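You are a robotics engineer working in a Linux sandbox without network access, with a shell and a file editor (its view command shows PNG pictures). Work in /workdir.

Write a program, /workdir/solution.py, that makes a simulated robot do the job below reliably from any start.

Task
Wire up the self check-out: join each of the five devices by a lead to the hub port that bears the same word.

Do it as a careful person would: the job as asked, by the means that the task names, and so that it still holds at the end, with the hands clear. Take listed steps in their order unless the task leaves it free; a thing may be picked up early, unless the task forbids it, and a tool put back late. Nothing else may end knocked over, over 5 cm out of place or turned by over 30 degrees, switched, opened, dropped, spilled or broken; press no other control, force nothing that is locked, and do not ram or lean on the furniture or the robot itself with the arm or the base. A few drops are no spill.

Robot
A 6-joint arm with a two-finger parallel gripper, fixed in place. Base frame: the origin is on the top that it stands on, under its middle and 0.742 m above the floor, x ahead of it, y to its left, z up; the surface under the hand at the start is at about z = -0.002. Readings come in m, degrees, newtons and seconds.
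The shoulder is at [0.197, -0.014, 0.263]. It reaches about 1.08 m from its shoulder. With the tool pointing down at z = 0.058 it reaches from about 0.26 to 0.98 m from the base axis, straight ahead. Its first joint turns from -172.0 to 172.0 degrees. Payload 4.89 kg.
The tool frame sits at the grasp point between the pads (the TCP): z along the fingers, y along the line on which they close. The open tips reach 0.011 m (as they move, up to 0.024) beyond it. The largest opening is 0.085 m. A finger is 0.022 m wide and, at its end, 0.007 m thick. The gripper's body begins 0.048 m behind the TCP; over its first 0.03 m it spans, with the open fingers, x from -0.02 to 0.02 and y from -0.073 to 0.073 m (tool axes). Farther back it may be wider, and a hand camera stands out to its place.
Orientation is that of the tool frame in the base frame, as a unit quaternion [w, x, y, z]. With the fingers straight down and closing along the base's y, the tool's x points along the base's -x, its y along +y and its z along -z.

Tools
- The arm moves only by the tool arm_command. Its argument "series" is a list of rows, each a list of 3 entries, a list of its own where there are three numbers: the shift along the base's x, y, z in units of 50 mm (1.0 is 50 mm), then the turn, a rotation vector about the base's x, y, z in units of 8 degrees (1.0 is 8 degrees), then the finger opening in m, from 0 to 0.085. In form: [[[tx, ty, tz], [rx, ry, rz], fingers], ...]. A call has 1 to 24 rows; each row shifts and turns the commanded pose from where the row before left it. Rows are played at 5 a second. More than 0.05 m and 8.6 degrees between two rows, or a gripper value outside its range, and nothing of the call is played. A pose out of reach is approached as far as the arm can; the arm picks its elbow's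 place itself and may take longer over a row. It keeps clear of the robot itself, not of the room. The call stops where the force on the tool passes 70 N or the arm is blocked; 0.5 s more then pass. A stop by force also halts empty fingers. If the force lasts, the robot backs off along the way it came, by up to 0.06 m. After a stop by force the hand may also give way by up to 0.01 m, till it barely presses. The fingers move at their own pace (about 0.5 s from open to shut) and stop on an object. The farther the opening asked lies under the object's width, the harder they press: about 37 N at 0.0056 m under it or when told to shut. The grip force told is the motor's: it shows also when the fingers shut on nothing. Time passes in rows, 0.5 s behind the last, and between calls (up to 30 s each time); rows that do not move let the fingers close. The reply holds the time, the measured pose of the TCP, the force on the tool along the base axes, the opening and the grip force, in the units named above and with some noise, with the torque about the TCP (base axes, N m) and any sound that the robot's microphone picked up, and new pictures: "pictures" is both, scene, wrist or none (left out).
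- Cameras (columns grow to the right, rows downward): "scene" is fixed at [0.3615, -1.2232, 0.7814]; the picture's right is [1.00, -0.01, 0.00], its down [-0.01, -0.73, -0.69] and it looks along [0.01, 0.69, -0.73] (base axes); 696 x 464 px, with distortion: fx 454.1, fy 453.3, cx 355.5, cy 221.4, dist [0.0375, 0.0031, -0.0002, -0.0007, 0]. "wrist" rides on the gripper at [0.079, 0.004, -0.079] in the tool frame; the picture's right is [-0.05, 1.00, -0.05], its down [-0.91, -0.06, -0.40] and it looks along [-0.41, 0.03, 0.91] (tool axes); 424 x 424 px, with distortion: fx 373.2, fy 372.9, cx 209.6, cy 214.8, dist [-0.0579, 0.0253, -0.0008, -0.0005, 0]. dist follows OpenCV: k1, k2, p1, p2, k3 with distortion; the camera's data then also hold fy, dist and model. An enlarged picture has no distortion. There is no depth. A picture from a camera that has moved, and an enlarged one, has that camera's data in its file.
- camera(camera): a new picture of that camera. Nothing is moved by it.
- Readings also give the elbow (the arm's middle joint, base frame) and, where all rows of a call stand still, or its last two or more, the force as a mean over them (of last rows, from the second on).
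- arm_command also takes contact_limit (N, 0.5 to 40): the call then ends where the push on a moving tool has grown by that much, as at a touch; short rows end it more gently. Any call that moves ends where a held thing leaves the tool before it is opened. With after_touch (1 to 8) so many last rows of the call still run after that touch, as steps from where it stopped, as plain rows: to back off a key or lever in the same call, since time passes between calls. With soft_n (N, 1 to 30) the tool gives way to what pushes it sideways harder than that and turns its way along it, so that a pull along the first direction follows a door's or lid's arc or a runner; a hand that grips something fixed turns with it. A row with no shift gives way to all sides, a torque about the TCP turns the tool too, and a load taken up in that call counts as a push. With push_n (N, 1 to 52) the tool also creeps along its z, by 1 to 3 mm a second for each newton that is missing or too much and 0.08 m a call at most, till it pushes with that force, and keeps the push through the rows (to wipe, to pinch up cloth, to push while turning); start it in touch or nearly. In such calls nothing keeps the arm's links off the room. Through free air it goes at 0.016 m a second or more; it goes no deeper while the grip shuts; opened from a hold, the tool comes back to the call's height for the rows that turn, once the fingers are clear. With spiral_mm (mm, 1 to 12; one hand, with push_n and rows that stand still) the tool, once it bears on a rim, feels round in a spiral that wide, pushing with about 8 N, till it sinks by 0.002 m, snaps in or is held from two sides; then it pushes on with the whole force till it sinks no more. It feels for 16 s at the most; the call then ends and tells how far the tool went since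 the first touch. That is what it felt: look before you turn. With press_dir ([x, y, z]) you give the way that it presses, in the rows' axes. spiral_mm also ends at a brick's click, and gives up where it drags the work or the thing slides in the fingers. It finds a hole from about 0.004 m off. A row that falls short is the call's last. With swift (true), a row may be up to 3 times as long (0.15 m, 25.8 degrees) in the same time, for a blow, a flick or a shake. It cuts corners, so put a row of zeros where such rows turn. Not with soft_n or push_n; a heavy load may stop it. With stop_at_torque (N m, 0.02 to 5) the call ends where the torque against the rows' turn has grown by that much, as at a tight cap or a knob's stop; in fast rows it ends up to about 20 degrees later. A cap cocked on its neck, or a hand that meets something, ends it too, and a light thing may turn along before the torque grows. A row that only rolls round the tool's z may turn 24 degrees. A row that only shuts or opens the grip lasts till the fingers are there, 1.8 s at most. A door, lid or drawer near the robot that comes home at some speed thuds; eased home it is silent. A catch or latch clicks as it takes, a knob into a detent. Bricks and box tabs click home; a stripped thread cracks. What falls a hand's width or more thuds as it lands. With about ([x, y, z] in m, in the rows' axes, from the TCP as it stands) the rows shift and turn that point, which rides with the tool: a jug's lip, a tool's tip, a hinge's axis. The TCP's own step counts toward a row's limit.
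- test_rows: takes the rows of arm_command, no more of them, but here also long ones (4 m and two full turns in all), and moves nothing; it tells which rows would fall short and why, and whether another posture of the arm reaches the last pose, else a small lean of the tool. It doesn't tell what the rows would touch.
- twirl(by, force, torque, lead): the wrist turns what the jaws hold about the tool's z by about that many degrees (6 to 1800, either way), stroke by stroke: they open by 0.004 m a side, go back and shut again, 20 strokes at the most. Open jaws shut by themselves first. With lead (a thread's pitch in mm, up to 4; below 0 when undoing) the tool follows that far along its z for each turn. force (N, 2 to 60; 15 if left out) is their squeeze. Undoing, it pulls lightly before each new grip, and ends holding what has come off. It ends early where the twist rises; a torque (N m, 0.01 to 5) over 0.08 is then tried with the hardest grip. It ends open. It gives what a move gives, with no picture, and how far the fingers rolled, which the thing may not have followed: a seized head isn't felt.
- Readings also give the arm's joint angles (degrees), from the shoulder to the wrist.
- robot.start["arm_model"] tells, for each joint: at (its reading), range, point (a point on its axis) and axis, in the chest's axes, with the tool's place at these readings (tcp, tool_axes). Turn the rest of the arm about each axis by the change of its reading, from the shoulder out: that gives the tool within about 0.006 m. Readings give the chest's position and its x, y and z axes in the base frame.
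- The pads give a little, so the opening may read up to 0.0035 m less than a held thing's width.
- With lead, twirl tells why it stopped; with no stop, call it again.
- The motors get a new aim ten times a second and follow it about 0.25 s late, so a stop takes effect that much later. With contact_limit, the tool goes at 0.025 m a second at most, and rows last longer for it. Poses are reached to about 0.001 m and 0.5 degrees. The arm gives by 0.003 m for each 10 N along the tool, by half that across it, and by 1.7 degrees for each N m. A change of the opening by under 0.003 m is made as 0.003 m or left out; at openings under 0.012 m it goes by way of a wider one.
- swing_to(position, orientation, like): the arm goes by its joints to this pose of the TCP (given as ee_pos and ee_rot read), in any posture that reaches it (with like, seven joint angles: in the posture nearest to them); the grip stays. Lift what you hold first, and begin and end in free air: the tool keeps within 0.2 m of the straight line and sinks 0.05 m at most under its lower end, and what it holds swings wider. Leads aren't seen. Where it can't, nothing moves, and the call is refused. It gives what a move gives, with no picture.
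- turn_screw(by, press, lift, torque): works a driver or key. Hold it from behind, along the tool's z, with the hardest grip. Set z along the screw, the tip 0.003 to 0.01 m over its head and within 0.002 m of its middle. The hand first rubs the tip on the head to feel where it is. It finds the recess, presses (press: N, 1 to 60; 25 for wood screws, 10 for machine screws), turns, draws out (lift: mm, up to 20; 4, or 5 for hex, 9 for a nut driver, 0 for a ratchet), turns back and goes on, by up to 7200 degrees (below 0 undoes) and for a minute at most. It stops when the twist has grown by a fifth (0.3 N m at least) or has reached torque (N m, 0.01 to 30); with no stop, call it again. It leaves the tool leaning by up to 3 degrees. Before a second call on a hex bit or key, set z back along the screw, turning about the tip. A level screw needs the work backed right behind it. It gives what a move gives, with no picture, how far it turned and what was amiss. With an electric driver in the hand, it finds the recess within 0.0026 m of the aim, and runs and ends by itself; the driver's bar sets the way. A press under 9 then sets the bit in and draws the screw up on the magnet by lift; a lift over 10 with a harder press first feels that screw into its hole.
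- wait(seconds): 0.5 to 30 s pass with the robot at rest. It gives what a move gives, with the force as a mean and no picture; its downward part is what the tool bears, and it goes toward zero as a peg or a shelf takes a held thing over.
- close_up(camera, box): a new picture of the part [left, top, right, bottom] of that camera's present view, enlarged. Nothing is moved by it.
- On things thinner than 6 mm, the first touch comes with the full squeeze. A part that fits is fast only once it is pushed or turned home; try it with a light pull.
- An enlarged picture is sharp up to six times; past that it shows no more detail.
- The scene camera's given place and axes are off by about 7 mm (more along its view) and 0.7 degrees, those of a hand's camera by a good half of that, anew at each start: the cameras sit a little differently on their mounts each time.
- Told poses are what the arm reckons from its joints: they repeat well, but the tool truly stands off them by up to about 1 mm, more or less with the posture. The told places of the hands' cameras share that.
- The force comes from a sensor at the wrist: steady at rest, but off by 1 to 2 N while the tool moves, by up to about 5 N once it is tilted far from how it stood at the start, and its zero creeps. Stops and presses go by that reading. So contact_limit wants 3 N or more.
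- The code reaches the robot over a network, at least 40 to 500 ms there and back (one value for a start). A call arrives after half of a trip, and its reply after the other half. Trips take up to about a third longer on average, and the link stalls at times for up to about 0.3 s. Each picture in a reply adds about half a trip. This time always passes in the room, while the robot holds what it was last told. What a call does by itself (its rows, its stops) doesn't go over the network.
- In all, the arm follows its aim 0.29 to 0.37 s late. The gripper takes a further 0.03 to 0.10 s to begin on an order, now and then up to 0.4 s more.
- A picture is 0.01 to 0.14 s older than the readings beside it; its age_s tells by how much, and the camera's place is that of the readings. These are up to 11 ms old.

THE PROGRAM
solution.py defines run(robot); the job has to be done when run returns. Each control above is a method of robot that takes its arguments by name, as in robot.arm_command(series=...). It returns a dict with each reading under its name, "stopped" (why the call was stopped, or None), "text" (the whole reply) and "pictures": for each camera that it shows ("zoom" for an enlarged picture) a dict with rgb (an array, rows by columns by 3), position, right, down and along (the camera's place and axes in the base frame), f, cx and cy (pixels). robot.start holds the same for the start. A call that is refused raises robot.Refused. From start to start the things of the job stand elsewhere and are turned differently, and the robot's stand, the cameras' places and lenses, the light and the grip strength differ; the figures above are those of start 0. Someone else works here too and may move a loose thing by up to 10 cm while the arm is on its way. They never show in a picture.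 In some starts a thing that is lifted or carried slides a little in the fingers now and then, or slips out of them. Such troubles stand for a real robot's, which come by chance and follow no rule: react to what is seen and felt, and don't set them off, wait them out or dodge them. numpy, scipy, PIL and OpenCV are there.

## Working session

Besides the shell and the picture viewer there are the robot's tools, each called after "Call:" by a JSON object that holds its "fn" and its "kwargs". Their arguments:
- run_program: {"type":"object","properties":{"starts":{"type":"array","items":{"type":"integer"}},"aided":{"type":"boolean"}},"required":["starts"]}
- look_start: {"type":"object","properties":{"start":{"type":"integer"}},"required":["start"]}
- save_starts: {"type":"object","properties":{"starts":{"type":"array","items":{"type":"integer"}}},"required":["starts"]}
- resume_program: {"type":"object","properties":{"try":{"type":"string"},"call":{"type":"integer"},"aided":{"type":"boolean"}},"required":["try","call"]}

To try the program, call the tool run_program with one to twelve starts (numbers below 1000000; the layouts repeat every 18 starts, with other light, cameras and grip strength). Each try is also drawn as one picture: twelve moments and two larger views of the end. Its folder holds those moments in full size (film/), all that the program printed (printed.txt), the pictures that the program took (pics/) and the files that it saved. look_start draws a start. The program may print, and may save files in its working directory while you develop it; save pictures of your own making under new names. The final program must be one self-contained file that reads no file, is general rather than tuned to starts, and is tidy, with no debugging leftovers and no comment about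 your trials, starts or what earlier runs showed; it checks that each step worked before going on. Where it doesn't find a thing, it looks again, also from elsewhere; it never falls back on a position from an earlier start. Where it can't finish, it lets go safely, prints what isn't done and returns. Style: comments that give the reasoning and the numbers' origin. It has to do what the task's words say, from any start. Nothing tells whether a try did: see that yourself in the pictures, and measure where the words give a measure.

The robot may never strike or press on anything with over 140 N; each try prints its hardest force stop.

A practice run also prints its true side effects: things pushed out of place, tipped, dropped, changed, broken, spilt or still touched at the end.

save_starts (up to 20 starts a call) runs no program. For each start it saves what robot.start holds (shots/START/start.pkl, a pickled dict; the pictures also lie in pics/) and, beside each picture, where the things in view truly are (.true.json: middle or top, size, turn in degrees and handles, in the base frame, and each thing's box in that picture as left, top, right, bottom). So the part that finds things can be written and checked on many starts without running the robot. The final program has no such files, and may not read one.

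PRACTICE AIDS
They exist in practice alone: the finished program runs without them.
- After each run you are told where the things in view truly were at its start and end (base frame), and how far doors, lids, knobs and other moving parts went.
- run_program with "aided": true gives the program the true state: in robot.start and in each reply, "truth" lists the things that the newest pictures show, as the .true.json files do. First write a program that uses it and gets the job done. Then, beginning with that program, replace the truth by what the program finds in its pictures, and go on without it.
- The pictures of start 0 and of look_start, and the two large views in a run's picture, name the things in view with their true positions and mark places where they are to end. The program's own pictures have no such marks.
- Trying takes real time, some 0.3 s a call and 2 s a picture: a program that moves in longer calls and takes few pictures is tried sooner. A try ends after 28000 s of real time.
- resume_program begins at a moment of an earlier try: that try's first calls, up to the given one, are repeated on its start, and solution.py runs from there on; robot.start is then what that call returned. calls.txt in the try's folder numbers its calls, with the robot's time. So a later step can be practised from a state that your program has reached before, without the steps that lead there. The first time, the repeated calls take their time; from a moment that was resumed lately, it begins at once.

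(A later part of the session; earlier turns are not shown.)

View /workdir/v/sc0.png

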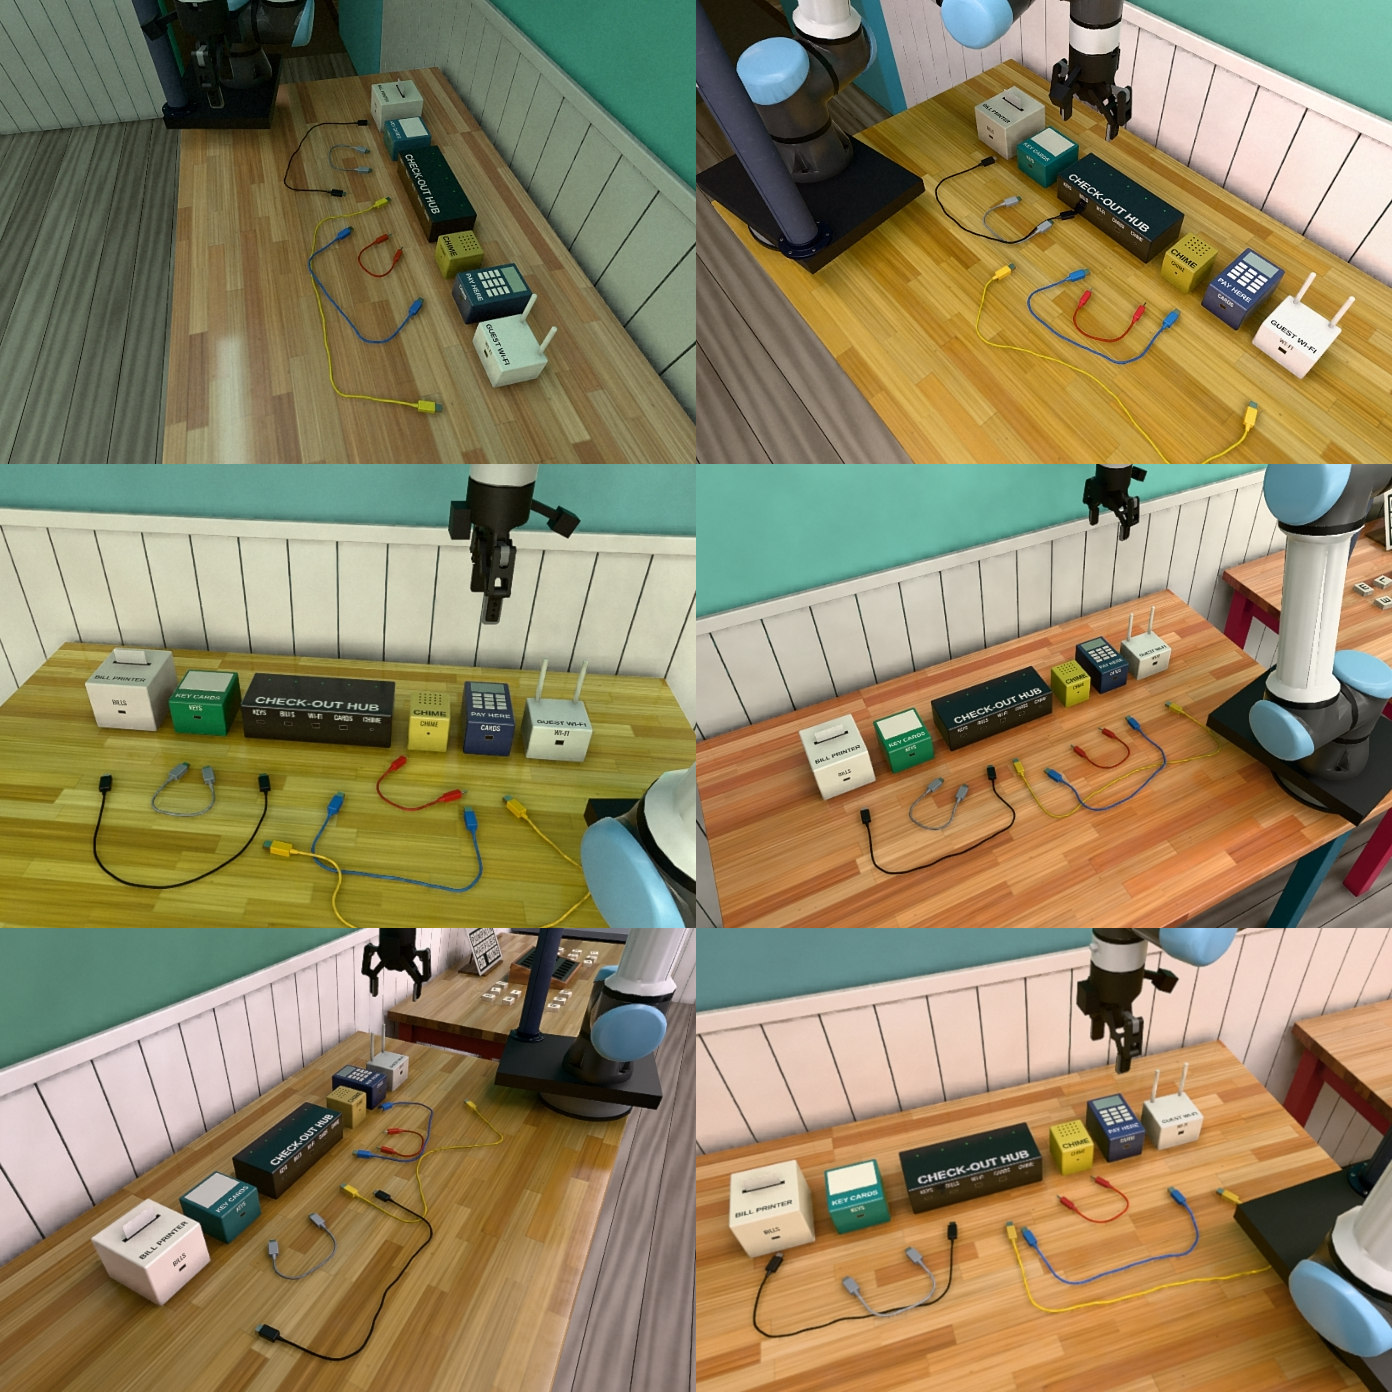

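View /workdir/v/sc1.png

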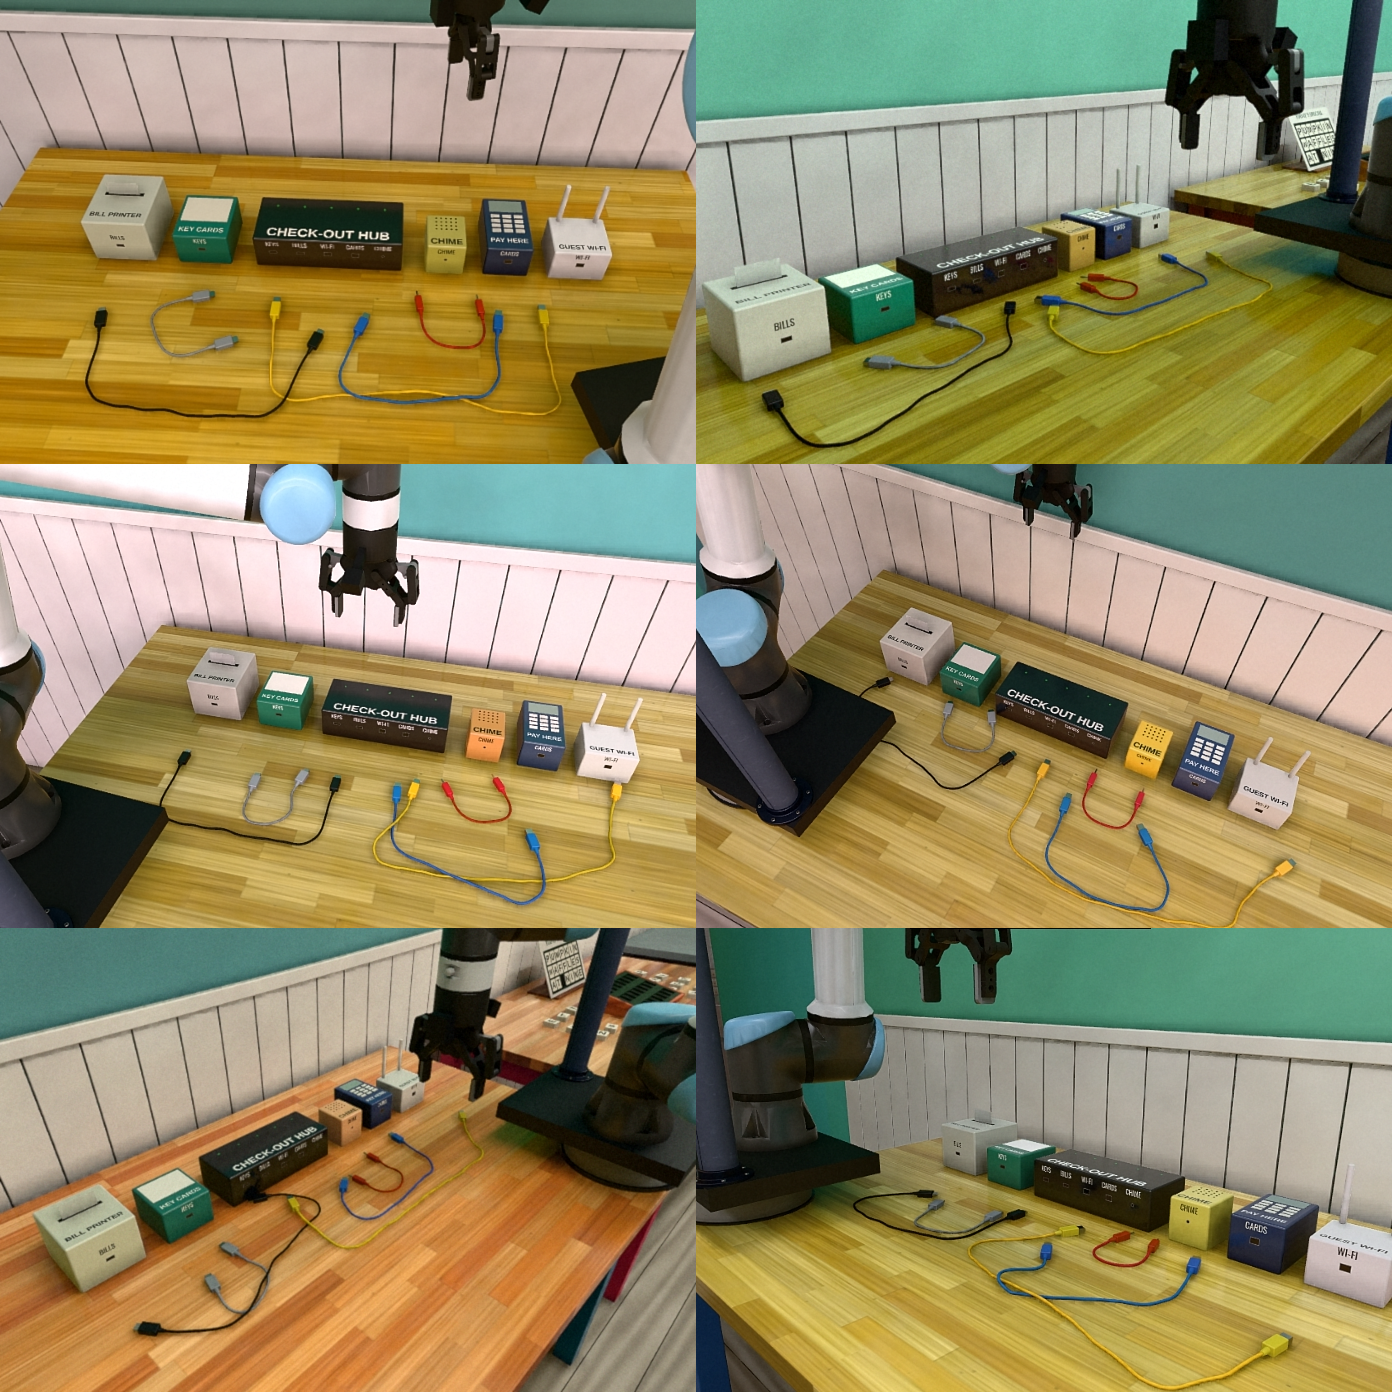

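View /workdir/v/sc2.png

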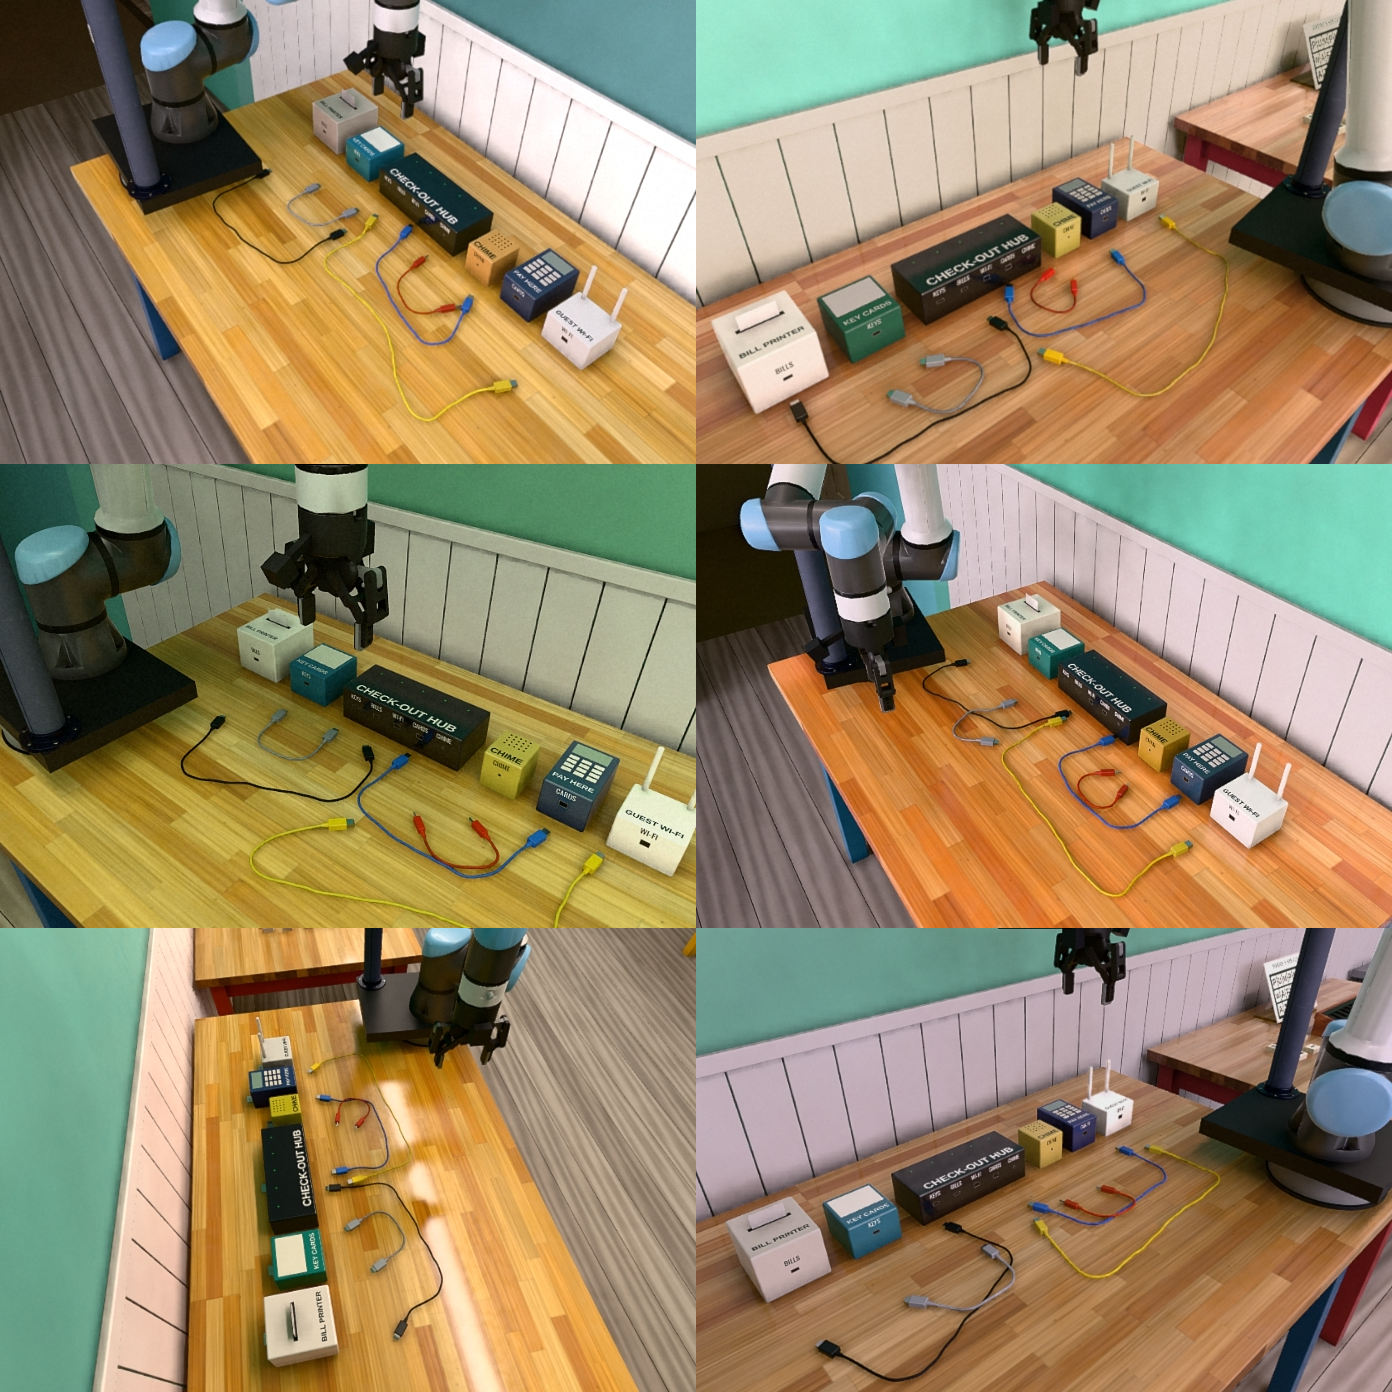

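```bash
cd /workdir; cat > v/tr.py <<'E'
import json
for i in range(18):
    seen={}
    for c in ('scene','wrist'):
        for t in json.load(open(f'shots/{i}/pics/000_{c}.true.json'))['things']:
            seen[(t['name'],tuple(t['centre']))]=t
    print('start',i)
    for (n,c),t in seen.items():
        if 'lead' in n: continue
        print('  ',n,c,t.get('size'),t.get('yaw'),t.get('tilt'),t.get('foot_top_z'),'r=%.2f'%((c[0]**2+c[1]**2)**.5), {k:v for k,v in t.items() if k not in ('name','centre','size','yaw','tilt','foot_top_z','box')} or '')
E
python3 v/tr.py
```

```text
start 0
   grey plug (0.395, -0.307, 0.004) [0.017, 0.01, 0.047] -95.0 90 [-0.002, 0.009] r=0.50 
   grey plug (0.392, -0.221, 0.004) [0.017, 0.01, 0.047] -117.0 90 [-0.002, 0.009] r=0.45 
   black plug (0.327, -0.394, 0.004) [0.017, 0.01, 0.047] -102.0 90 [-0.002, 0.009] r=0.51 
   black plug (0.397, -0.094, 0.004) [0.017, 0.01, 0.047] -88.0 90 [-0.002, 0.009] r=0.41 
   yellow plug (0.438, -0.431, 0.004) [0.015, 0.012, 0.051] -58.0 90 [-0.002, 0.011] r=0.61 
   yellow plug (0.489, -0.922, 0.004) [0.015, 0.012, 0.051] -98.0 90 [-0.002, 0.011] r=1.04 
   blue plug (0.347, -0.53, 0.004) [0.015, 0.012, 0.051] -48.0 90 [-0.002, 0.011] r=0.63 
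   blue plug (0.49, -0.728, 0.004) [0.015, 0.012, 0.051] -36.0 90 [-0.002, 0.011] r=0.88 
   red plug (0.434, -0.546, 0.004) [0.011, 0.011, 0.052] -58.0 90 [-0.002, 0.01] r=0.70 
   red plug (0.465, -0.594, 0.004) [0.011, 0.011, 0.052] -25.0 90 [-0.002, 0.01] r=0.75 
start 1
   grey plug (0.272, -0.43, -0.004) [0.017, 0.011, 0.048] -100.0 90 [-0.009, 0.001] r=0.51 
   grey plug (0.286, -0.325, -0.004) [0.017, 0.011, 0.048] -117.0 90 [-0.009, 0.001] r=0.43 
   black plug (0.328, -0.448, -0.004) [0.017, 0.011, 0.048] -126.0 90 [-0.009, 0.001] r=0.56 
   black plug (0.352, -0.196, -0.004) [0.017, 0.011, 0.048] -110.0 90 [-0.009, 0.001] r=0.40 
   yellow plug (0.128, -0.441, -0.003) [0.016, 0.013, 0.052] -104.0 90 [-0.009, 0.003] r=0.46 
   yellow plug (0.155, -0.946, -0.003) [0.016, 0.013, 0.052] -78.0 90 [-0.009, 0.003] r=0.96 
   blue plug (0.212, -0.562, -0.003) [0.016, 0.013, 0.052] -119.0 90 [-0.009, 0.003] r=0.60 
   blue plug (0.236, -0.756, -0.003) [0.016, 0.013, 0.052] -94.0 90 [-0.009, 0.003] r=0.79 
   red plug (0.18, -0.604, -0.003) [0.012, 0.012, 0.053] -84.0 90 [-0.009, 0.002] r=0.63 
   red plug (0.214, -0.703, -0.003) [0.012, 0.012, 0.053] -85.0 90 [-0.009, 0.002] r=0.73 
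start 2
   grey plug (0.718, -0.368, 0.002) [0.018, 0.011, 0.05] -159.0 90 [-0.004, 0.007] r=0.81 
   grey plug (0.771, -0.377, 0.002) [0.018, 0.011, 0.05] 153.0 90 [-0.004, 0.007] r=0.86 
   black plug (0.622, -0.349, 0.002) [0.018, 0.011, 0.05] -167.0 90 [-0.004, 0.007] r=0.71 
   black plug (0.882, -0.347, 0.002) [0.018, 0.011, 0.05] -168.0 90 [-0.004, 0.007] r=0.95 
   yellow plug (0.581, -0.211, 0.003) [0.016, 0.013, 0.054] -106.0 90 [-0.004, 0.009] r=0.62 
   yellow plug (0.218, -0.297, 0.003) [0.016, 0.013, 0.054] -151.0 90 [-0.004, 0.009] r=0.37 
   blue plug (0.503, -0.302, 0.003) [0.016, 0.013, 0.054] 159.0 90 [-0.004, 0.009] r=0.59 
   blue plug (0.294, -0.269, 0.003) [0.016, 0.013, 0.054] -178.0 90 [-0.004, 0.009] r=0.40 
   red plug (0.396, -0.404, 0.002) [0.012, 0.012, 0.055] 138.0 90 [-0.004, 0.008] r=0.57 
   red plug (0.314, -0.324, 0.002) [0.012, 0.012, 0.055] 113.0 90 [-0.004, 0.008] r=0.45 
start 3
   grey plug (0.629, -0.464, -0.003) [0.017, 0.011, 0.048] 121.0 90 [-0.008, 0.002] r=0.78 
   grey plug (0.66, -0.518, -0.003) [0.017, 0.011, 0.048] 99.0 90 [-0.008, 0.002] r=0.84 
   black plug (0.549, -0.464, -0.003) [0.017, 0.011, 0.048] 150.0 90 [-0.008, 0.002] r=0.72 
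   black plug (0.807, -0.545, -0.003) [0.017, 0.011, 0.048] 158.0 90 [-0.008, 0.002] r=0.97 
   yellow plug (0.495, -0.438, -0.002) [0.015, 0.013, 0.052] 160.0 90 [-0.008, 0.004] r=0.66 
   yellow plug (0.097, -0.332, -0.002) [0.015, 0.013, 0.052] -172.0 90 [-0.008, 0.004] r=0.35 
   blue plug (0.452, -0.37, -0.002) [0.015, 0.013, 0.052] -172.0 90 [-0.008, 0.004] r=0.58 
   blue plug (0.209, -0.363, -0.002) [0.015, 0.013, 0.052] 169.0 90 [-0.008, 0.004] r=0.42 
   red plug (0.364, -0.386, -0.003) [0.012, 0.012, 0.053] -179.0 90 [-0.008, 0.003] r=0.53 
   red plug (0.276, -0.382, -0.003) [0.012, 0.012, 0.053] -170.0 90 [-0.008, 0.003] r=0.47 
start 4
   grey plug (0.659, -0.456, -0.003) [0.017, 0.01, 0.047] 150.0 90 [-0.009, 0.002] r=0.80 
   grey plug (0.75, -0.499, -0.003) [0.017, 0.01, 0.047] 122.0 90 [-0.009, 0.002] r=0.90 
   black plug (0.551, -0.363, -0.003) [0.017, 0.01, 0.047] 162.0 90 [-0.009, 0.002] r=0.66 
   black plug (0.896, -0.424, -0.003) [0.017, 0.01, 0.047] 174.0 90 [-0.009, 0.002] r=0.99 
   yellow plug (0.559, -0.43, -0.003) [0.015, 0.012, 0.05] 158.0 90 [-0.009, 0.004] r=0.71 
   yellow plug (0.147, -0.263, -0.003) [0.015, 0.012, 0.05] 132.0 90 [-0.009, 0.004] r=0.30 
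   blue plug (0.434, -0.447, -0.003) [0.015, 0.012, 0.05] -172.0 90 [-0.009, 0.004] r=0.62 
   blue plug (0.223, -0.464, -0.003) [0.015, 0.012, 0.05] -126.0 90 [-0.009, 0.004] r=0.51 
   red plug (0.402, -0.405, -0.003) [0.011, 0.011, 0.051] 175.0 90 [-0.009, 0.003] r=0.57 
   red plug (0.325, -0.414, -0.003) [0.011, 0.011, 0.051] -152.0 90 [-0.009, 0.003] r=0.53 
start 5
   grey plug (0.669, -0.386, -0.001) [0.017, 0.01, 0.047] -159.0 90 [-0.006, 0.004] r=0.77 
   grey plug (0.779, -0.367, 0.0) [0.017, 0.01, 0.047] -160.0 88 [-0.006, 0.005] r=0.86 
   black plug (0.595, -0.411, -0.001) [0.017, 0.01, 0.047] 164.0 90 [-0.006, 0.004] r=0.72 
   black plug (0.894, -0.46, -0.001) [0.017, 0.01, 0.047] 146.0 90 [-0.006, 0.004] r=1.01 
   yellow plug (0.496, -0.369, 0.0) [0.015, 0.012, 0.051] 171.0 90 [-0.006, 0.006] r=0.62 
   yellow plug (0.087, -0.297, 0.0) [0.015, 0.012, 0.051] -153.0 90 [-0.006, 0.006] r=0.31 
   blue plug (0.47, -0.348, 0.0) [0.015, 0.012, 0.051] -171.0 90 [-0.006, 0.006] r=0.58 
   blue plug (0.176, -0.332, 0.0) [0.015, 0.012, 0.051] -172.0 90 [-0.006, 0.006] r=0.38 
   red plug (0.377, -0.397, 0.0) [0.011, 0.011, 0.052] -156.0 90 [-0.006, 0.005] r=0.55 
   red plug (0.294, -0.419, 0.0) [0.011, 0.011, 0.052] -147.0 90 [-0.006, 0.005] r=0.51 
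start 6
   grey plug (0.622, -0.421, 0.004) [0.017, 0.01, 0.047] 99.0 90 [-0.001, 0.009] r=0.75 
   grey plug (0.654, -0.521, 0.004) [0.017, 0.01, 0.047] 91.0 90 [-0.001, 0.009] r=0.84 
   black plug (0.481, -0.397, 0.004) [0.017, 0.01, 0.047] 145.0 90 [-0.001, 0.009] r=0.62 
   black plug (0.812, -0.506, 0.004) [0.017, 0.01, 0.047] 177.0 90 [-0.001, 0.009] r=0.96 
   yellow plug (0.535, -0.469, 0.005) [0.015, 0.012, 0.05] 167.0 90 [-0.001, 0.011] r=0.71 
   yellow plug (0.115, -0.369, 0.005) [0.015, 0.012, 0.05] 166.0 90 [-0.001, 0.011] r=0.39 
   blue plug (0.404, -0.411, 0.005) [0.015, 0.012, 0.05] 145.0 90 [-0.001, 0.011] r=0.58 
   blue plug (0.19, -0.373, 0.005) [0.015, 0.012, 0.05] 158.0 90 [-0.001, 0.011] r=0.42 
   red plug (0.303, -0.437, 0.004) [0.011, 0.011, 0.051] 174.0 90 [-0.001, 0.01] r=0.53 
   red plug (0.208, -0.409, 0.004) [0.011, 0.011, 0.051] 173.0 90 [-0.001, 0.01] r=0.46 
start 7
   grey plug (0.736, -0.358, 0.002) [0.018, 0.011, 0.05] -156.0 90 [-0.004, 0.007] r=0.82 
   grey plug (0.866, -0.304, 0.002) [0.018, 0.011, 0.05] -139.0 90 [-0.004, 0.007] r=0.92 
   black plug (0.631, -0.34, 0.002) [0.018, 0.011, 0.05] 140.0 90 [-0.004, 0.007] r=0.72 
   black plug (1.003, -0.3, 0.002) [0.018, 0.011, 0.05] 177.0 90 [-0.004, 0.007] r=1.05 
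   yellow plug (0.593, -0.279, 0.003) [0.016, 0.013, 0.054] 132.0 90 [-0.004, 0.009] r=0.66 
   yellow plug (0.169, -0.285, 0.003) [0.016, 0.013, 0.054] 156.0 90 [-0.004, 0.009] r=0.33 
   blue plug (0.564, -0.319, 0.003) [0.016, 0.013, 0.054] -144.0 90 [-0.004, 0.009] r=0.65 
   blue plug (0.25, -0.334, 0.003) [0.016, 0.013, 0.054] 170.0 90 [-0.004, 0.009] r=0.42 
   red plug (0.477, -0.325, 0.002) [0.012, 0.012, 0.055] -179.0 90 [-0.004, 0.008] r=0.58 
   red plug (0.433, -0.351, 0.002) [0.012, 0.012, 0.055] -137.0 90 [-0.004, 0.008] r=0.56 
start 8
   grey plug (0.35, -0.366, 0.0) [0.017, 0.01, 0.046] -99.0 90 [-0.006, 0.005] r=0.51 
   grey plug (0.314, -0.285, 0.0) [0.017, 0.01, 0.046] -86.0 90 [-0.006, 0.005] r=0.42 
   black plug (0.352, -0.433, 0.0) [0.017, 0.01, 0.046] -86.0 90 [-0.006, 0.005] r=0.56 
   black plug (0.329, -0.129, 0.0) [0.017, 0.01, 0.046] -86.0 90 [-0.006, 0.005] r=0.35 
   yellow plug (0.383, -0.576, 0.001) [0.015, 0.012, 0.05] -94.0 90 [-0.006, 0.007] r=0.69 
   yellow plug (0.488, -0.932, 0.0) [0.015, 0.012, 0.05] -99.0 90 [-0.006, 0.006] r=1.05 
   blue plug (0.365, -0.548, 0.0) [0.015, 0.012, 0.05] -81.0 90 [-0.006, 0.006] r=0.66 
   blue plug (0.332, -0.792, 0.001) [0.015, 0.012, 0.05] -68.0 87 [-0.006, 0.008] r=0.86 
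   red plug (0.403, -0.635, 0.0) [0.011, 0.011, 0.051] -57.0 90 [-0.006, 0.006] r=0.75 
   red plug (0.443, -0.724, 0.0) [0.011, 0.011, 0.051] -56.0 90 [-0.006, 0.006] r=0.85 
start 9
   grey plug (0.289, -0.348, -0.001) [0.017, 0.01, 0.048] -55.0 90 [-0.006, 0.004] r=0.45 
   grey plug (0.266, -0.254, -0.001) [0.017, 0.01, 0.048] -72.0 90 [-0.006, 0.004] r=0.37 
   black plug (0.214, -0.425, -0.001) [0.017, 0.01, 0.048] -113.0 90 [-0.006, 0.004] r=0.48 
   black plug (0.262, -0.085, -0.001) [0.017, 0.01, 0.048] -124.0 90 [-0.006, 0.004] r=0.28 
   yellow plug (0.225, -0.503, 0.0) [0.015, 0.012, 0.051] -89.0 90 [-0.006, 0.006] r=0.55 
   yellow plug (0.244, -0.966, 0.0) [0.015, 0.012, 0.051] -122.0 90 [-0.006, 0.006] r=1.00 
   blue plug (0.176, -0.574, 0.0) [0.015, 0.012, 0.051] -83.0 90 [-0.006, 0.006] r=0.60 
   blue plug (0.186, -0.731, 0.0) [0.015, 0.012, 0.051] -43.0 90 [-0.006, 0.006] r=0.75 
   red plug (0.252, -0.598, 0.0) [0.011, 0.011, 0.052] -88.0 90 [-0.006, 0.005] r=0.65 
   red plug (0.255, -0.696, 0.0) [0.011, 0.011, 0.052] -88.0 90 [-0.006, 0.005] r=0.74 
start 10
   grey plug (0.744, -0.356, -0.004) [0.017, 0.01, 0.047] -171.0 90 [-0.01, 0.001] r=0.82 
   grey plug (0.807, -0.313, -0.004) [0.017, 0.01, 0.047] 168.0 90 [-0.01, 0.001] r=0.87 
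   black plug (0.622, -0.43, -0.004) [0.017, 0.01, 0.047] -114.0 90 [-0.01, 0.001] r=0.76 
   black plug (0.917, -0.307, -0.004) [0.017, 0.01, 0.047] -145.0 90 [-0.01, 0.001] r=0.97 
   yellow plug (0.59, -0.369, -0.003) [0.015, 0.012, 0.05] 159.0 88 [-0.01, 0.004] r=0.70 
   yellow plug (0.086, -0.329, -0.003) [0.015, 0.012, 0.05] 133.0 90 [-0.01, 0.003] r=0.34 
   blue plug (0.482, -0.342, -0.003) [0.015, 0.012, 0.05] 127.0 90 [-0.01, 0.003] r=0.59 
   blue plug (0.272, -0.378, -0.003) [0.015, 0.012, 0.05] 174.0 90 [-0.01, 0.003] r=0.47 
   red plug (0.447, -0.335, -0.004) [0.011, 0.011, 0.051] -176.0 90 [-0.01, 0.002] r=0.56 
   red plug (0.367, -0.368, -0.004) [0.011, 0.011, 0.051] -180.0 90 [-0.01, 0.002] r=0.52 
start 11
   grey plug (0.265, -0.38, 0.002) [0.017, 0.011, 0.048] -77.0 90 [-0.003, 0.007] r=0.46 
   grey plug (0.228, -0.266, 0.002) [0.017, 0.011, 0.048] -64.0 90 [-0.003, 0.007] r=0.35 
   black plug (0.297, -0.403, 0.002) [0.017, 0.011, 0.048] -89.0 90 [-0.003, 0.007] r=0.50 
   black plug (0.249, -0.202, 0.002) [0.017, 0.011, 0.048] -142.0 90 [-0.003, 0.007] r=0.32 
   yellow plug (0.309, -0.517, 0.003) [0.015, 0.013, 0.052] -113.0 90 [-0.003, 0.009] r=0.60 
   yellow plug (0.236, -0.886, 0.003) [0.015, 0.013, 0.052] -97.0 90 [-0.003, 0.009] r=0.92 
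   blue plug (0.228, -0.545, 0.003) [0.015, 0.013, 0.052] -51.0 90 [-0.003, 0.009] r=0.59 
   blue plug (0.343, -0.721, 0.003) [0.015, 0.013, 0.052] -69.0 90 [-0.003, 0.009] r=0.80 
   red plug (0.353, -0.589, 0.003) [0.012, 0.012, 0.053] -99.0 90 [-0.003, 0.008] r=0.69 
   red plug (0.36, -0.642, 0.003) [0.012, 0.012, 0.053] -71.0 90 [-0.003, 0.008] r=0.74 
start 12
   grey plug (0.281, -0.37, 0.001) [0.017, 0.011, 0.048] -90.0 90 [-0.004, 0.007] r=0.46 
   grey plug (0.251, -0.252, 0.001) [0.017, 0.011, 0.048] -83.0 90 [-0.004, 0.007] r=0.36 
   black plug (0.222, -0.414, 0.001) [0.017, 0.011, 0.048] -87.0 90 [-0.004, 0.007] r=0.47 
   black plug (0.179, -0.143, 0.001) [0.017, 0.011, 0.048] -83.0 90 [-0.004, 0.007] r=0.23 
   yellow plug (0.306, -0.42, 0.002) [0.015, 0.012, 0.052] -60.0 90 [-0.004, 0.009] r=0.52 
   yellow plug (0.271, -0.888, 0.002) [0.015, 0.012, 0.052] -110.0 90 [-0.004, 0.009] r=0.93 
   blue plug (0.352, -0.487, 0.002) [0.015, 0.012, 0.052] -66.0 90 [-0.004, 0.009] r=0.60 
   blue plug (0.335, -0.715, 0.002) [0.015, 0.012, 0.052] -58.0 90 [-0.004, 0.009] r=0.79 
   red plug (0.326, -0.573, 0.002) [0.012, 0.012, 0.053] -78.0 90 [-0.004, 0.008] r=0.66 
   red plug (0.299, -0.702, 0.002) [0.012, 0.012, 0.053] -109.0 90 [-0.004, 0.008] r=0.76 
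start 13
   grey plug (0.659, -0.452, -0.003) [0.017, 0.011, 0.048] -129.0 90 [-0.008, 0.003] r=0.80 
   grey plug (0.74, -0.433, -0.003) [0.017, 0.011, 0.048] -162.0 90 [-0.008, 0.003] r=0.86 
   black plug (0.533, -0.436, -0.003) [0.017, 0.011, 0.048] -176.0 90 [-0.008, 0.003] r=0.69 
   black plug (0.853, -0.523, -0.003) [0.017, 0.011, 0.048] 167.0 90 [-0.008, 0.003] r=1.00 
   yellow plug (0.529, -0.318, -0.002) [0.015, 0.013, 0.052] -163.0 90 [-0.008, 0.005] r=0.62 
   yellow plug (0.07, -0.382, -0.002) [0.015, 0.013, 0.052] 160.0 90 [-0.008, 0.005] r=0.39 
   blue plug (0.466, -0.475, -0.002) [0.015, 0.013, 0.052] 133.0 90 [-0.008, 0.005] r=0.67 
   blue plug (0.245, -0.391, -0.002) [0.015, 0.013, 0.052] 155.0 90 [-0.008, 0.005] r=0.46 
   red plug (0.375, -0.46, -0.002) [0.012, 0.012, 0.053] 94.0 90 [-0.008, 0.004] r=0.59 
   red plug (0.371, -0.402, -0.002) [0.012, 0.012, 0.053] 133.0 90 [-0.008, 0.004] r=0.55 
start 14
   grey plug (0.287, -0.412, 0.004) [0.017, 0.01, 0.046] -78.0 90 [-0.001, 0.009] r=0.50 
   grey plug (0.264, -0.299, 0.004) [0.017, 0.01, 0.046] -79.0 90 [-0.001, 0.009] r=0.40 
   black plug (0.296, -0.496, 0.004) [0.017, 0.01, 0.046] -36.0 90 [-0.001, 0.009] r=0.58 
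   black plug (0.174, -0.23, 0.004) [0.017, 0.01, 0.046] -68.0 90 [-0.001, 0.009] r=0.29 
   yellow plug (0.142, -0.568, 0.005) [0.015, 0.012, 0.05] -133.0 90 [-0.001, 0.011] r=0.59 
   yellow plug (0.332, -0.885, 0.005) [0.015, 0.012, 0.05] -95.0 90 [-0.001, 0.011] r=0.95 
   blue plug (0.318, -0.55, 0.005) [0.015, 0.012, 0.05] -93.0 90 [-0.001, 0.011] r=0.64 
   blue plug (0.321, -0.805, 0.005) [0.015, 0.012, 0.05] -102.0 90 [-0.001, 0.011] r=0.87 
   red plug (0.226, -0.658, 0.005) [0.011, 0.011, 0.051] -35.0 90 [-0.001, 0.01] r=0.70 
   red plug (0.279, -0.731, 0.005) [0.011, 0.011, 0.051] -22.0 87 [-0.002, 0.012] r=0.78 
start 15
   grey plug (0.164, -0.45, -0.001) [0.018, 0.011, 0.049] -124.0 90 [-0.006, 0.005] r=0.48 
   grey plug (0.253, -0.345, -0.001) [0.018, 0.011, 0.049] -85.0 90 [-0.006, 0.005] r=0.43 
   black plug (0.351, -0.435, -0.001) [0.018, 0.011, 0.049] -95.0 90 [-0.006, 0.005] r=0.56 
   black plug (0.208, -0.137, -0.001) [0.018, 0.011, 0.049] -99.0 90 [-0.006, 0.005] r=0.25 
   yellow plug (0.326, -0.453, 0.0) [0.016, 0.013, 0.053] -90.0 90 [-0.006, 0.007] r=0.56 
   yellow plug (0.373, -0.871, 0.0) [0.016, 0.013, 0.053] -86.0 90 [-0.006, 0.007] r=0.95 
   blue plug (0.401, -0.559, 0.0) [0.016, 0.013, 0.053] -88.0 90 [-0.006, 0.007] r=0.69 
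   blue plug (0.424, -0.77, 0.0) [0.016, 0.013, 0.053] -80.0 90 [-0.006, 0.007] r=0.88 
   red plug (0.354, -0.646, 0.0) [0.012, 0.012, 0.054] -112.0 90 [-0.006, 0.006] r=0.74 
   red plug (0.355, -0.703, 0.0) [0.012, 0.012, 0.054] -58.0 90 [-0.006, 0.006] r=0.79 
start 16
   grey plug (0.694, -0.315, 0.002) [0.018, 0.011, 0.049] -152.0 90 [-0.004, 0.007] r=0.76 
   grey plug (0.798, -0.267, 0.002) [0.018, 0.011, 0.049] -149.0 90 [-0.004, 0.007] r=0.84 
   black plug (0.59, -0.35, 0.002) [0.018, 0.011, 0.049] 178.0 90 [-0.004, 0.007] r=0.69 
   black plug (0.935, -0.243, 0.002) [0.018, 0.011, 0.049] -129.0 90 [-0.004, 0.007] r=0.97 
   yellow plug (0.574, -0.293, 0.003) [0.016, 0.013, 0.053] -167.0 90 [-0.004, 0.009] r=0.64 
   yellow plug (0.169, -0.375, 0.003) [0.016, 0.013, 0.053] -137.0 90 [-0.004, 0.009] r=0.41 
   blue plug (0.542, -0.33, 0.003) [0.016, 0.013, 0.053] -174.0 90 [-0.004, 0.009] r=0.63 
   blue plug (0.293, -0.355, 0.003) [0.016, 0.013, 0.053] 163.0 90 [-0.004, 0.009] r=0.46 
   red plug (0.394, -0.265, 0.002) [0.012, 0.012, 0.054] -131.0 90 [-0.004, 0.008] r=0.47 
   red plug (0.371, -0.324, 0.002) [0.012, 0.012, 0.054] -102.0 89 [-0.004, 0.009] r=0.49 
start 17
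   grey plug (0.655, -0.293, -0.003) [0.017, 0.01, 0.047] 179.0 87 [-0.009, 0.004] r=0.72 
   grey plug (0.809, -0.282, -0.004) [0.017, 0.01, 0.047] -143.0 90 [-0.009, 0.002] r=0.86 
   black plug (0.662, -0.39, -0.004) [0.017, 0.01, 0.047] -161.0 90 [-0.009, 0.002] r=0.77 
   black plug (0.951, -0.293, -0.004) [0.017, 0.01, 0.047] -161.0 90 [-0.009, 0.002] r=1.00 
   yellow plug (0.545, -0.282, -0.003) [0.015, 0.012, 0.05] 160.0 90 [-0.009, 0.003] r=0.61 
   yellow plug (0.169, -0.302, -0.003) [0.015, 0.012, 0.05] -164.0 90 [-0.009, 0.003] r=0.35 
   blue plug (0.506, -0.325, -0.003) [0.015, 0.012, 0.05] -159.0 90 [-0.009, 0.003] r=0.60 
   blue plug (0.221, -0.344, -0.003) [0.015, 0.012, 0.05] -174.0 90 [-0.009, 0.003] r=0.41 
   red plug (0.456, -0.292, -0.003) [0.011, 0.011, 0.051] -168.0 89 [-0.009, 0.003] r=0.54 
   red plug (0.366, -0.275, -0.003) [0.011, 0.011, 0.051] -161.0 88 [-0.009, 0.004] r=0.46 
```

```bash
cd /workdir; mkdir -p dev; cat > dev/base.py <<'E'
import numpy as np, cv2, pickle, time
from scipy.spatial.transform import Rotation as Rot
def quatR(q): return Rot.from_quat([q[1],q[2],q[3],q[0]]).as_matrix()
def Rq(R):
    q=Rot.from_matrix(R).as_quat(); return [q[3],q[0],q[1],q[2]]
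def toolR(heading, lean, camfront=True):
    d=np.array([np.cos(heading),np.sin(heading),0]); up=np.array([0,0,1.])
    z=d*np.sin(lean)-up*np.cos(lean); x=d*np.cos(lean)+up*np.sin(lean)
    if not camfront: x=-x
    return np.column_stack([x,np.cross(z,x),z])
class A:
    def __init__(s,robot):
        s.r=robot; s.log=[]; s.g=robot.start['grip_width']; s.g=min(s.g,0.085); s.take(robot.start); s.cp=s.p.copy(); s.cR=s.R.copy()
    def take(s,o):
        s.o=o
        if 'ee_pos' in o:
            s.p=np.array(o['ee_pos']); s.R=quatR(o['ee_rot'])
        s.log.append(o); return o
    def move(s,p=None,R=None,g=None,step=0.04,rs=7,**k):
        p=s.cp if p is None else np.array(p,float); R=s.cR if R is None else R
        if g is not None: s.g=g
        d=p-s.cp; rv=np.degrees(Rot.from_matrix(R@s.cR.T).as_rotvec())
        n=max(1,int(np.ceil(max(np.linalg.norm(d)/step,np.linalg.norm(rv)/rs))))
        rows=[[list(d/n/0.05),list(rv/n/8),s.g]]*n
        while rows:
            o=s.take(s.r.arm_command(series=rows[:24],**k)); rows=rows[24:]
            if o['stopped']:
                print('STOP',o['stopped']); s.cp=s.p.copy(); s.cR=s.R.copy(); return o
        s.cp=p; s.cR=R
        return o
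    def proj(s,pic,P):
        v=np.array(P)-pic['position']; z=v@pic['along']
        return pic['cx']+pic['f']*(v@pic['right'])/z, pic['cy']+pic['f']*(v@pic['down'])/z
    def pic(s,c='wrist'): return s.take(s.r.camera(camera=c))['pictures'][c]
    def zoom(s,pic,P,half=36,c='wrist'):
        u,v=s.proj(pic,P); H,W=pic['rgb'].shape[:2]
        u=int(np.clip(u,half,W-half)); v=int(np.clip(v,half,H-half))
        return s.take(s.r.close_up(camera=c,box=[u-half,v-half,u+half,v+half]))['pictures']['zoom']
E
cat > dev/e1.py <<'E'
def run(robot):
    a=A(robot)
    print([m for m in dir(robot) if not m.startswith('_')])
    T=[t for t in robot.start['truth'] if 'plug' in t['name']]
    print(robot.start['truth'])
    h=np.radians(-104)
    t0=time.time()
    o=a.move([0.45,-0.42,0.12],toolR(h,np.radians(15),False)); print(o['text'],time.time()-t0)
    p=a.pic(); print(a.o['text'],time.time()-t0)
    o=a.take(robot.close_up(camera='wrist',box=[0,0,424,424])); print(o['text'],{k:(v if k!='rgb' else v.shape) for k,v in o['pictures']['zoom'].items()},time.time()-t0)
    o=a.take(robot.close_up(camera='wrist',box=[0,250,424,400])); print(o['text'],{k:(v if k!='rgb' else v.shape) for k,v in o['pictures']['zoom'].items()},time.time()-t0)
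    for u in (0,141,282):
        o=a.take(robot.close_up(camera='wrist',box=[u,230,u+141,371])); print({k:(v if k!='rgb' else v.shape) for k,v in o['pictures']['zoom'].items()},time.time()-t0)
    seen=set()
    for t in T:
        c=np.array(t['centre'])
        if tuple(c) in seen: continue
        seen.add(tuple(c))
        hh=np.radians(t['yaw']+90)
        a.move(c+[-0.03,0,0.08],toolR(0,0.1,False))
        p=a.pic(); a.zoom(p,c,70)
        print(t['name'],time.time()-t0)
E
cat dev/base.py dev/e1.py > solution.py
```

```text
(no output)
```

Call:
{"fn": "run_program", "kwargs": {"starts": [6], "aided": true}}

```text
start 6: the program ran to its end; ended at 47 s after 37 calls; force stops 0; side effects: none; picture: runs/002_start6/film.png
truly, at the start (base frame, m): grey lead middle [0.702, -0.463, 0.001]; grey plug middle [0.622, -0.421, 0.004], turned 99.0 degrees; grey plug middle [0.654, -0.521, 0.004], turned 91.0 degrees; black lead middle [0.683, -0.349, 0.002]; black plug middle [0.481, -0.397, 0.004], turned 145.0 degrees; black plug middle [0.812, -0.506, 0.004], turned 177.0 degrees; yellow lead middle [0.347, -0.294, 0.002]; yellow plug middle [0.535, -0.469, 0.005], turned 167.0 degrees; yellow plug middle [0.115, -0.369, 0.005], turned 166.0 degrees; blue lead middle [0.337, -0.297, 0.004]; blue plug middle [0.404, -0.411, 0.005], turned 145.0 degrees; blue plug middle [0.19, -0.373, 0.005], turned 158.0 degrees; red lead middle [0.264, -0.365, 0.001]; red plug middle [0.303, -0.437, 0.004], turned 174.0 degrees; red plug middle [0.208, -0.409, 0.004], turned 173.0 degrees
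truly, at the end (base frame, m): grey lead middle [0.702, -0.463, 0.001]; grey plug middle [0.622, -0.421, 0.004], turned 99.0 degrees; grey plug middle [0.654, -0.521, 0.004], turned 91.0 degrees; black lead middle [0.683, -0.349, 0.002]; black plug middle [0.481, -0.397, 0.004], turned 145.0 degrees; black plug middle [0.812, -0.506, 0.004], turned 177.0 degrees; yellow lead middle [0.347, -0.294, 0.002]; yellow plug middle [0.535, -0.469, 0.005], turned 167.0 degrees; yellow plug middle [0.115, -0.369, 0.005], turned 166.0 degrees; blue lead middle [0.337, -0.297, 0.004]; blue plug middle [0.404, -0.411, 0.005], turned 145.0 degrees; blue plug middle [0.19, -0.373, 0.005], turned 158.0 degrees; red lead middle [0.264, -0.365, 0.001]; red plug middle [0.303, -0.437, 0.004], turned 174.0 degrees; red plug middle [0.208, -0.409, 0.004], turned 173.0 degrees
 [0.303, -0.437, 0.004], 'size': [0.011, 0.011, 0.051], 'yaw': 174.0, 'tilt': 90, 'foot_top_z': [-0.001, 0.01]}, {'name': 'red plug', 'centre': [0.208, -0.409, 0.004], 'size': [0.011, 0.011, 0.051], 'yaw': 173.0, 'tilt': 90, 'foot_top_z': [-0.001, 0.01]}]
clock: 3.9
ee_pos: [0.4504, -0.4209, 0.1205]
ee_rot: [0.081, 0.781, 0.61, -0.105]
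ft_force: [-0.3, 0.1, -0.2]
torque: [0.02, -0.03, 0.03]
grip_width: 0.0853
grip_force: 0.0
joint angles: [-55.8, 25.9, 0.0, 116.1, 152.2, 101.3, 47.2]
elbow: [0.1699, -0.1501, 0.645]
joints allow a turn about the tool's z of: [120.0, -220.0]
chest position: [-0.0, -0.0, 0.2628]
chest axes: [[1.0, 0.0001, 0.0], [-0.0001, 1.0, 0.0], [0.0, 0.0, 1.0]] 2.0008294582366943
taken 2.8034164905548096
0.93 times; it has an f, cx and cy of its own {'position': array([ 0.476 , -0.3234,  0.177 ]), 'right': array([ 0.9506, -0.301 ,  0.0767]), 'down': array([-0.2883, -0.763 ,  0.5785]), 'along': array([-0.1156, -0.5721, -0.812 ]), 'f': 326.6, 'cx': 219.7, 'cy': 202.9, 'age_s': 0.018, 'rgb': (424, 424, 3)} 3.448451519012451
0.94 times; it has an f, cx and cy of its own {'position': array([ 0.4761, -0.3234,  0.177 ]), 'right': array([ 0.9506, -0.301 ,  0.0767]), 'down': array([-0.2882, -0.763 ,  0.5785]), 'along': array([-0.1156, -0.572 , -0.812 ]), 'f': 328.9, 'cx': 219.8, 'cy': 199.5, 'age_s': 0.032, 'rgb': (424, 424, 3)} 4.216157913208008
{'position': array([ 0.4761, -0.3234,  0.177 ]), 'right': array([ 0.9506, -0.301 ,  0.0767]), 'down': array([-0.2882, -0.763 ,  0.5786]), 'along': array([-0.1156, -0.5721, -0.812 ]), 'f': 969.8, 'cx': 643.7, 'cy': -68.3, 'age_s': 0.046, 'rgb': (424, 424, 3)} 4.848311901092529
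{'position': array([ 0.4761, -0.3234,  0.177 ]), 'right': array([ 0.9506, -0.301 ,  0.0767]), 'down': array([-0.2882, -0.763 ,  0.5785]), 'along': array([-0.1156, -0.5721, -0.812 ]), 'f': 1021.1, 'cx': 237.4, 'cy': -75.0, 'age_s': 0.03, 'rgb': (424, 424, 3)} 5.455373048782349
{'position': array([ 0.4761, -0.3234,  0.177 ]), 'right': array([ 0.9506, -0.301 ,  0.0767]), 'down': array([-0.2882, -0.763 ,  0.5785]), 'along': array([-0.1156, -0.5721, -0.812 ]), 'f': 973.8, 'cx': -172.8, 'cy': -69.1, 'age_s': 0.034, 'rgb': (424, 424, 3)} 6.0193915367126465
grey plug 9.879916429519653
grey plug 12.445340394973755
black plug 15.22215723991394
black plug 18.15138816833496
yellow plug 20.891907453536987
yellow plug 24.032161712646484
blue plug 26.45904302597046
blue plug 28.831840753555298
red plug 31.02672052383423
red plug 32.901466846466064
```

```bash
cd /workdir; ls runs/002_start6 runs/002_start6/pics | head -80; head -20 runs/002_start6/calls.txt; cat > v/mont.py <<'E'
import sys,cv2,numpy as np
out=sys.argv[1]; n=int(sys.argv[2]); fs=sys.argv[3:]
import os
sc=float(os.environ.get('SC',1))
ims=[cv2.imread(f) for f in fs]
H=max(i.shape[0] for i in ims);W=max(i.shape[1] for i in ims)
R=(len(ims)+n-1)//n
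m=np.zeros((R*H,n*W,3),np.uint8)
for k,i in enumerate(ims):
    i=i.copy()
    if os.environ.get('LB'): cv2.putText(i,os.path.basename(fs[k])[:-4],(3,int(14/sc)),0,0.45/sc,(255,0,255),max(1,int(1/sc)))
    m[k//n*H:k//n*H+i.shape[0],k%n*W:k%n*W+i.shape[1]]=i
if sc!=1: m=cv2.resize(m,None,fx=sc,fy=sc,interpolation=cv2.INTER_AREA)
cv2.imwrite(out,m)
E
python3 v/mont.py v/a.png 3 $(ls runs/002_start6/pics/*.png | head -6); python3 v/mont.py v/b.png 4 $(ls runs/002_start6/pics/*.png | tail -20 | grep zoom)  $(ls runs/002_start6/pics/*.png | tail -20 | grep -v zoom | head -2)
```

```text
runs/002_start6:
calls.txt
film
film.png
pics
printed.txt
solution.py

runs/002_start6/pics:
000_scene.json
000_scene.png
000_wrist.json
000_wrist.png
002_wrist.json
002_wrist.png
003_zoom.json
003_zoom.png
005_zoom.json
005_zoom.png
006_zoom.json
006_zoom.png
007_zoom.json
007_zoom.png
008_zoom.json
008_zoom.png
011_wrist.json
011_wrist.png
012_zoom.json
012_zoom.png
014_wrist.json
014_wrist.png
015_zoom.json
015_zoom.png
018_wrist.json
018_wrist.png
019_zoom.json
019_zoom.png
021_wrist.json
021_wrist.png
022_zoom.json
022_zoom.png
025_wrist.json
025_wrist.png
026_zoom.json
026_zoom.png
029_wrist.json
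029_wrist.png
030_zoom.json
030_zoom.png
032_wrist.json
032_wrist.png
033_zoom.json
033_zoom.png
036_wrist.json
036_wrist.png
037_zoom.json
037_zoom.png
040_wrist.json
040_wrist.png
041_zoom.json
041_zoom.png
043_wrist.json
043_wrist.png
044_zoom.json
044_zoom.png
1 3.9 s arm_command
2 4.4 s camera
3 5.0 s close_up
4 5.8 s close_up
5 6.4 s close_up
6 7.2 s close_up
7 7.8 s close_up
8 12.2 s arm_command
9 12.8 s camera
10 13.4 s close_up
11 15.3 s arm_command
12 15.8 s camera
13 16.5 s close_up
14 19.0 s arm_command
15 19.4 s camera
16 20.1 s close_up
17 23.3 s arm_command
18 23.7 s camera
19 24.4 s close_up
20 27.0 s arm_command
```

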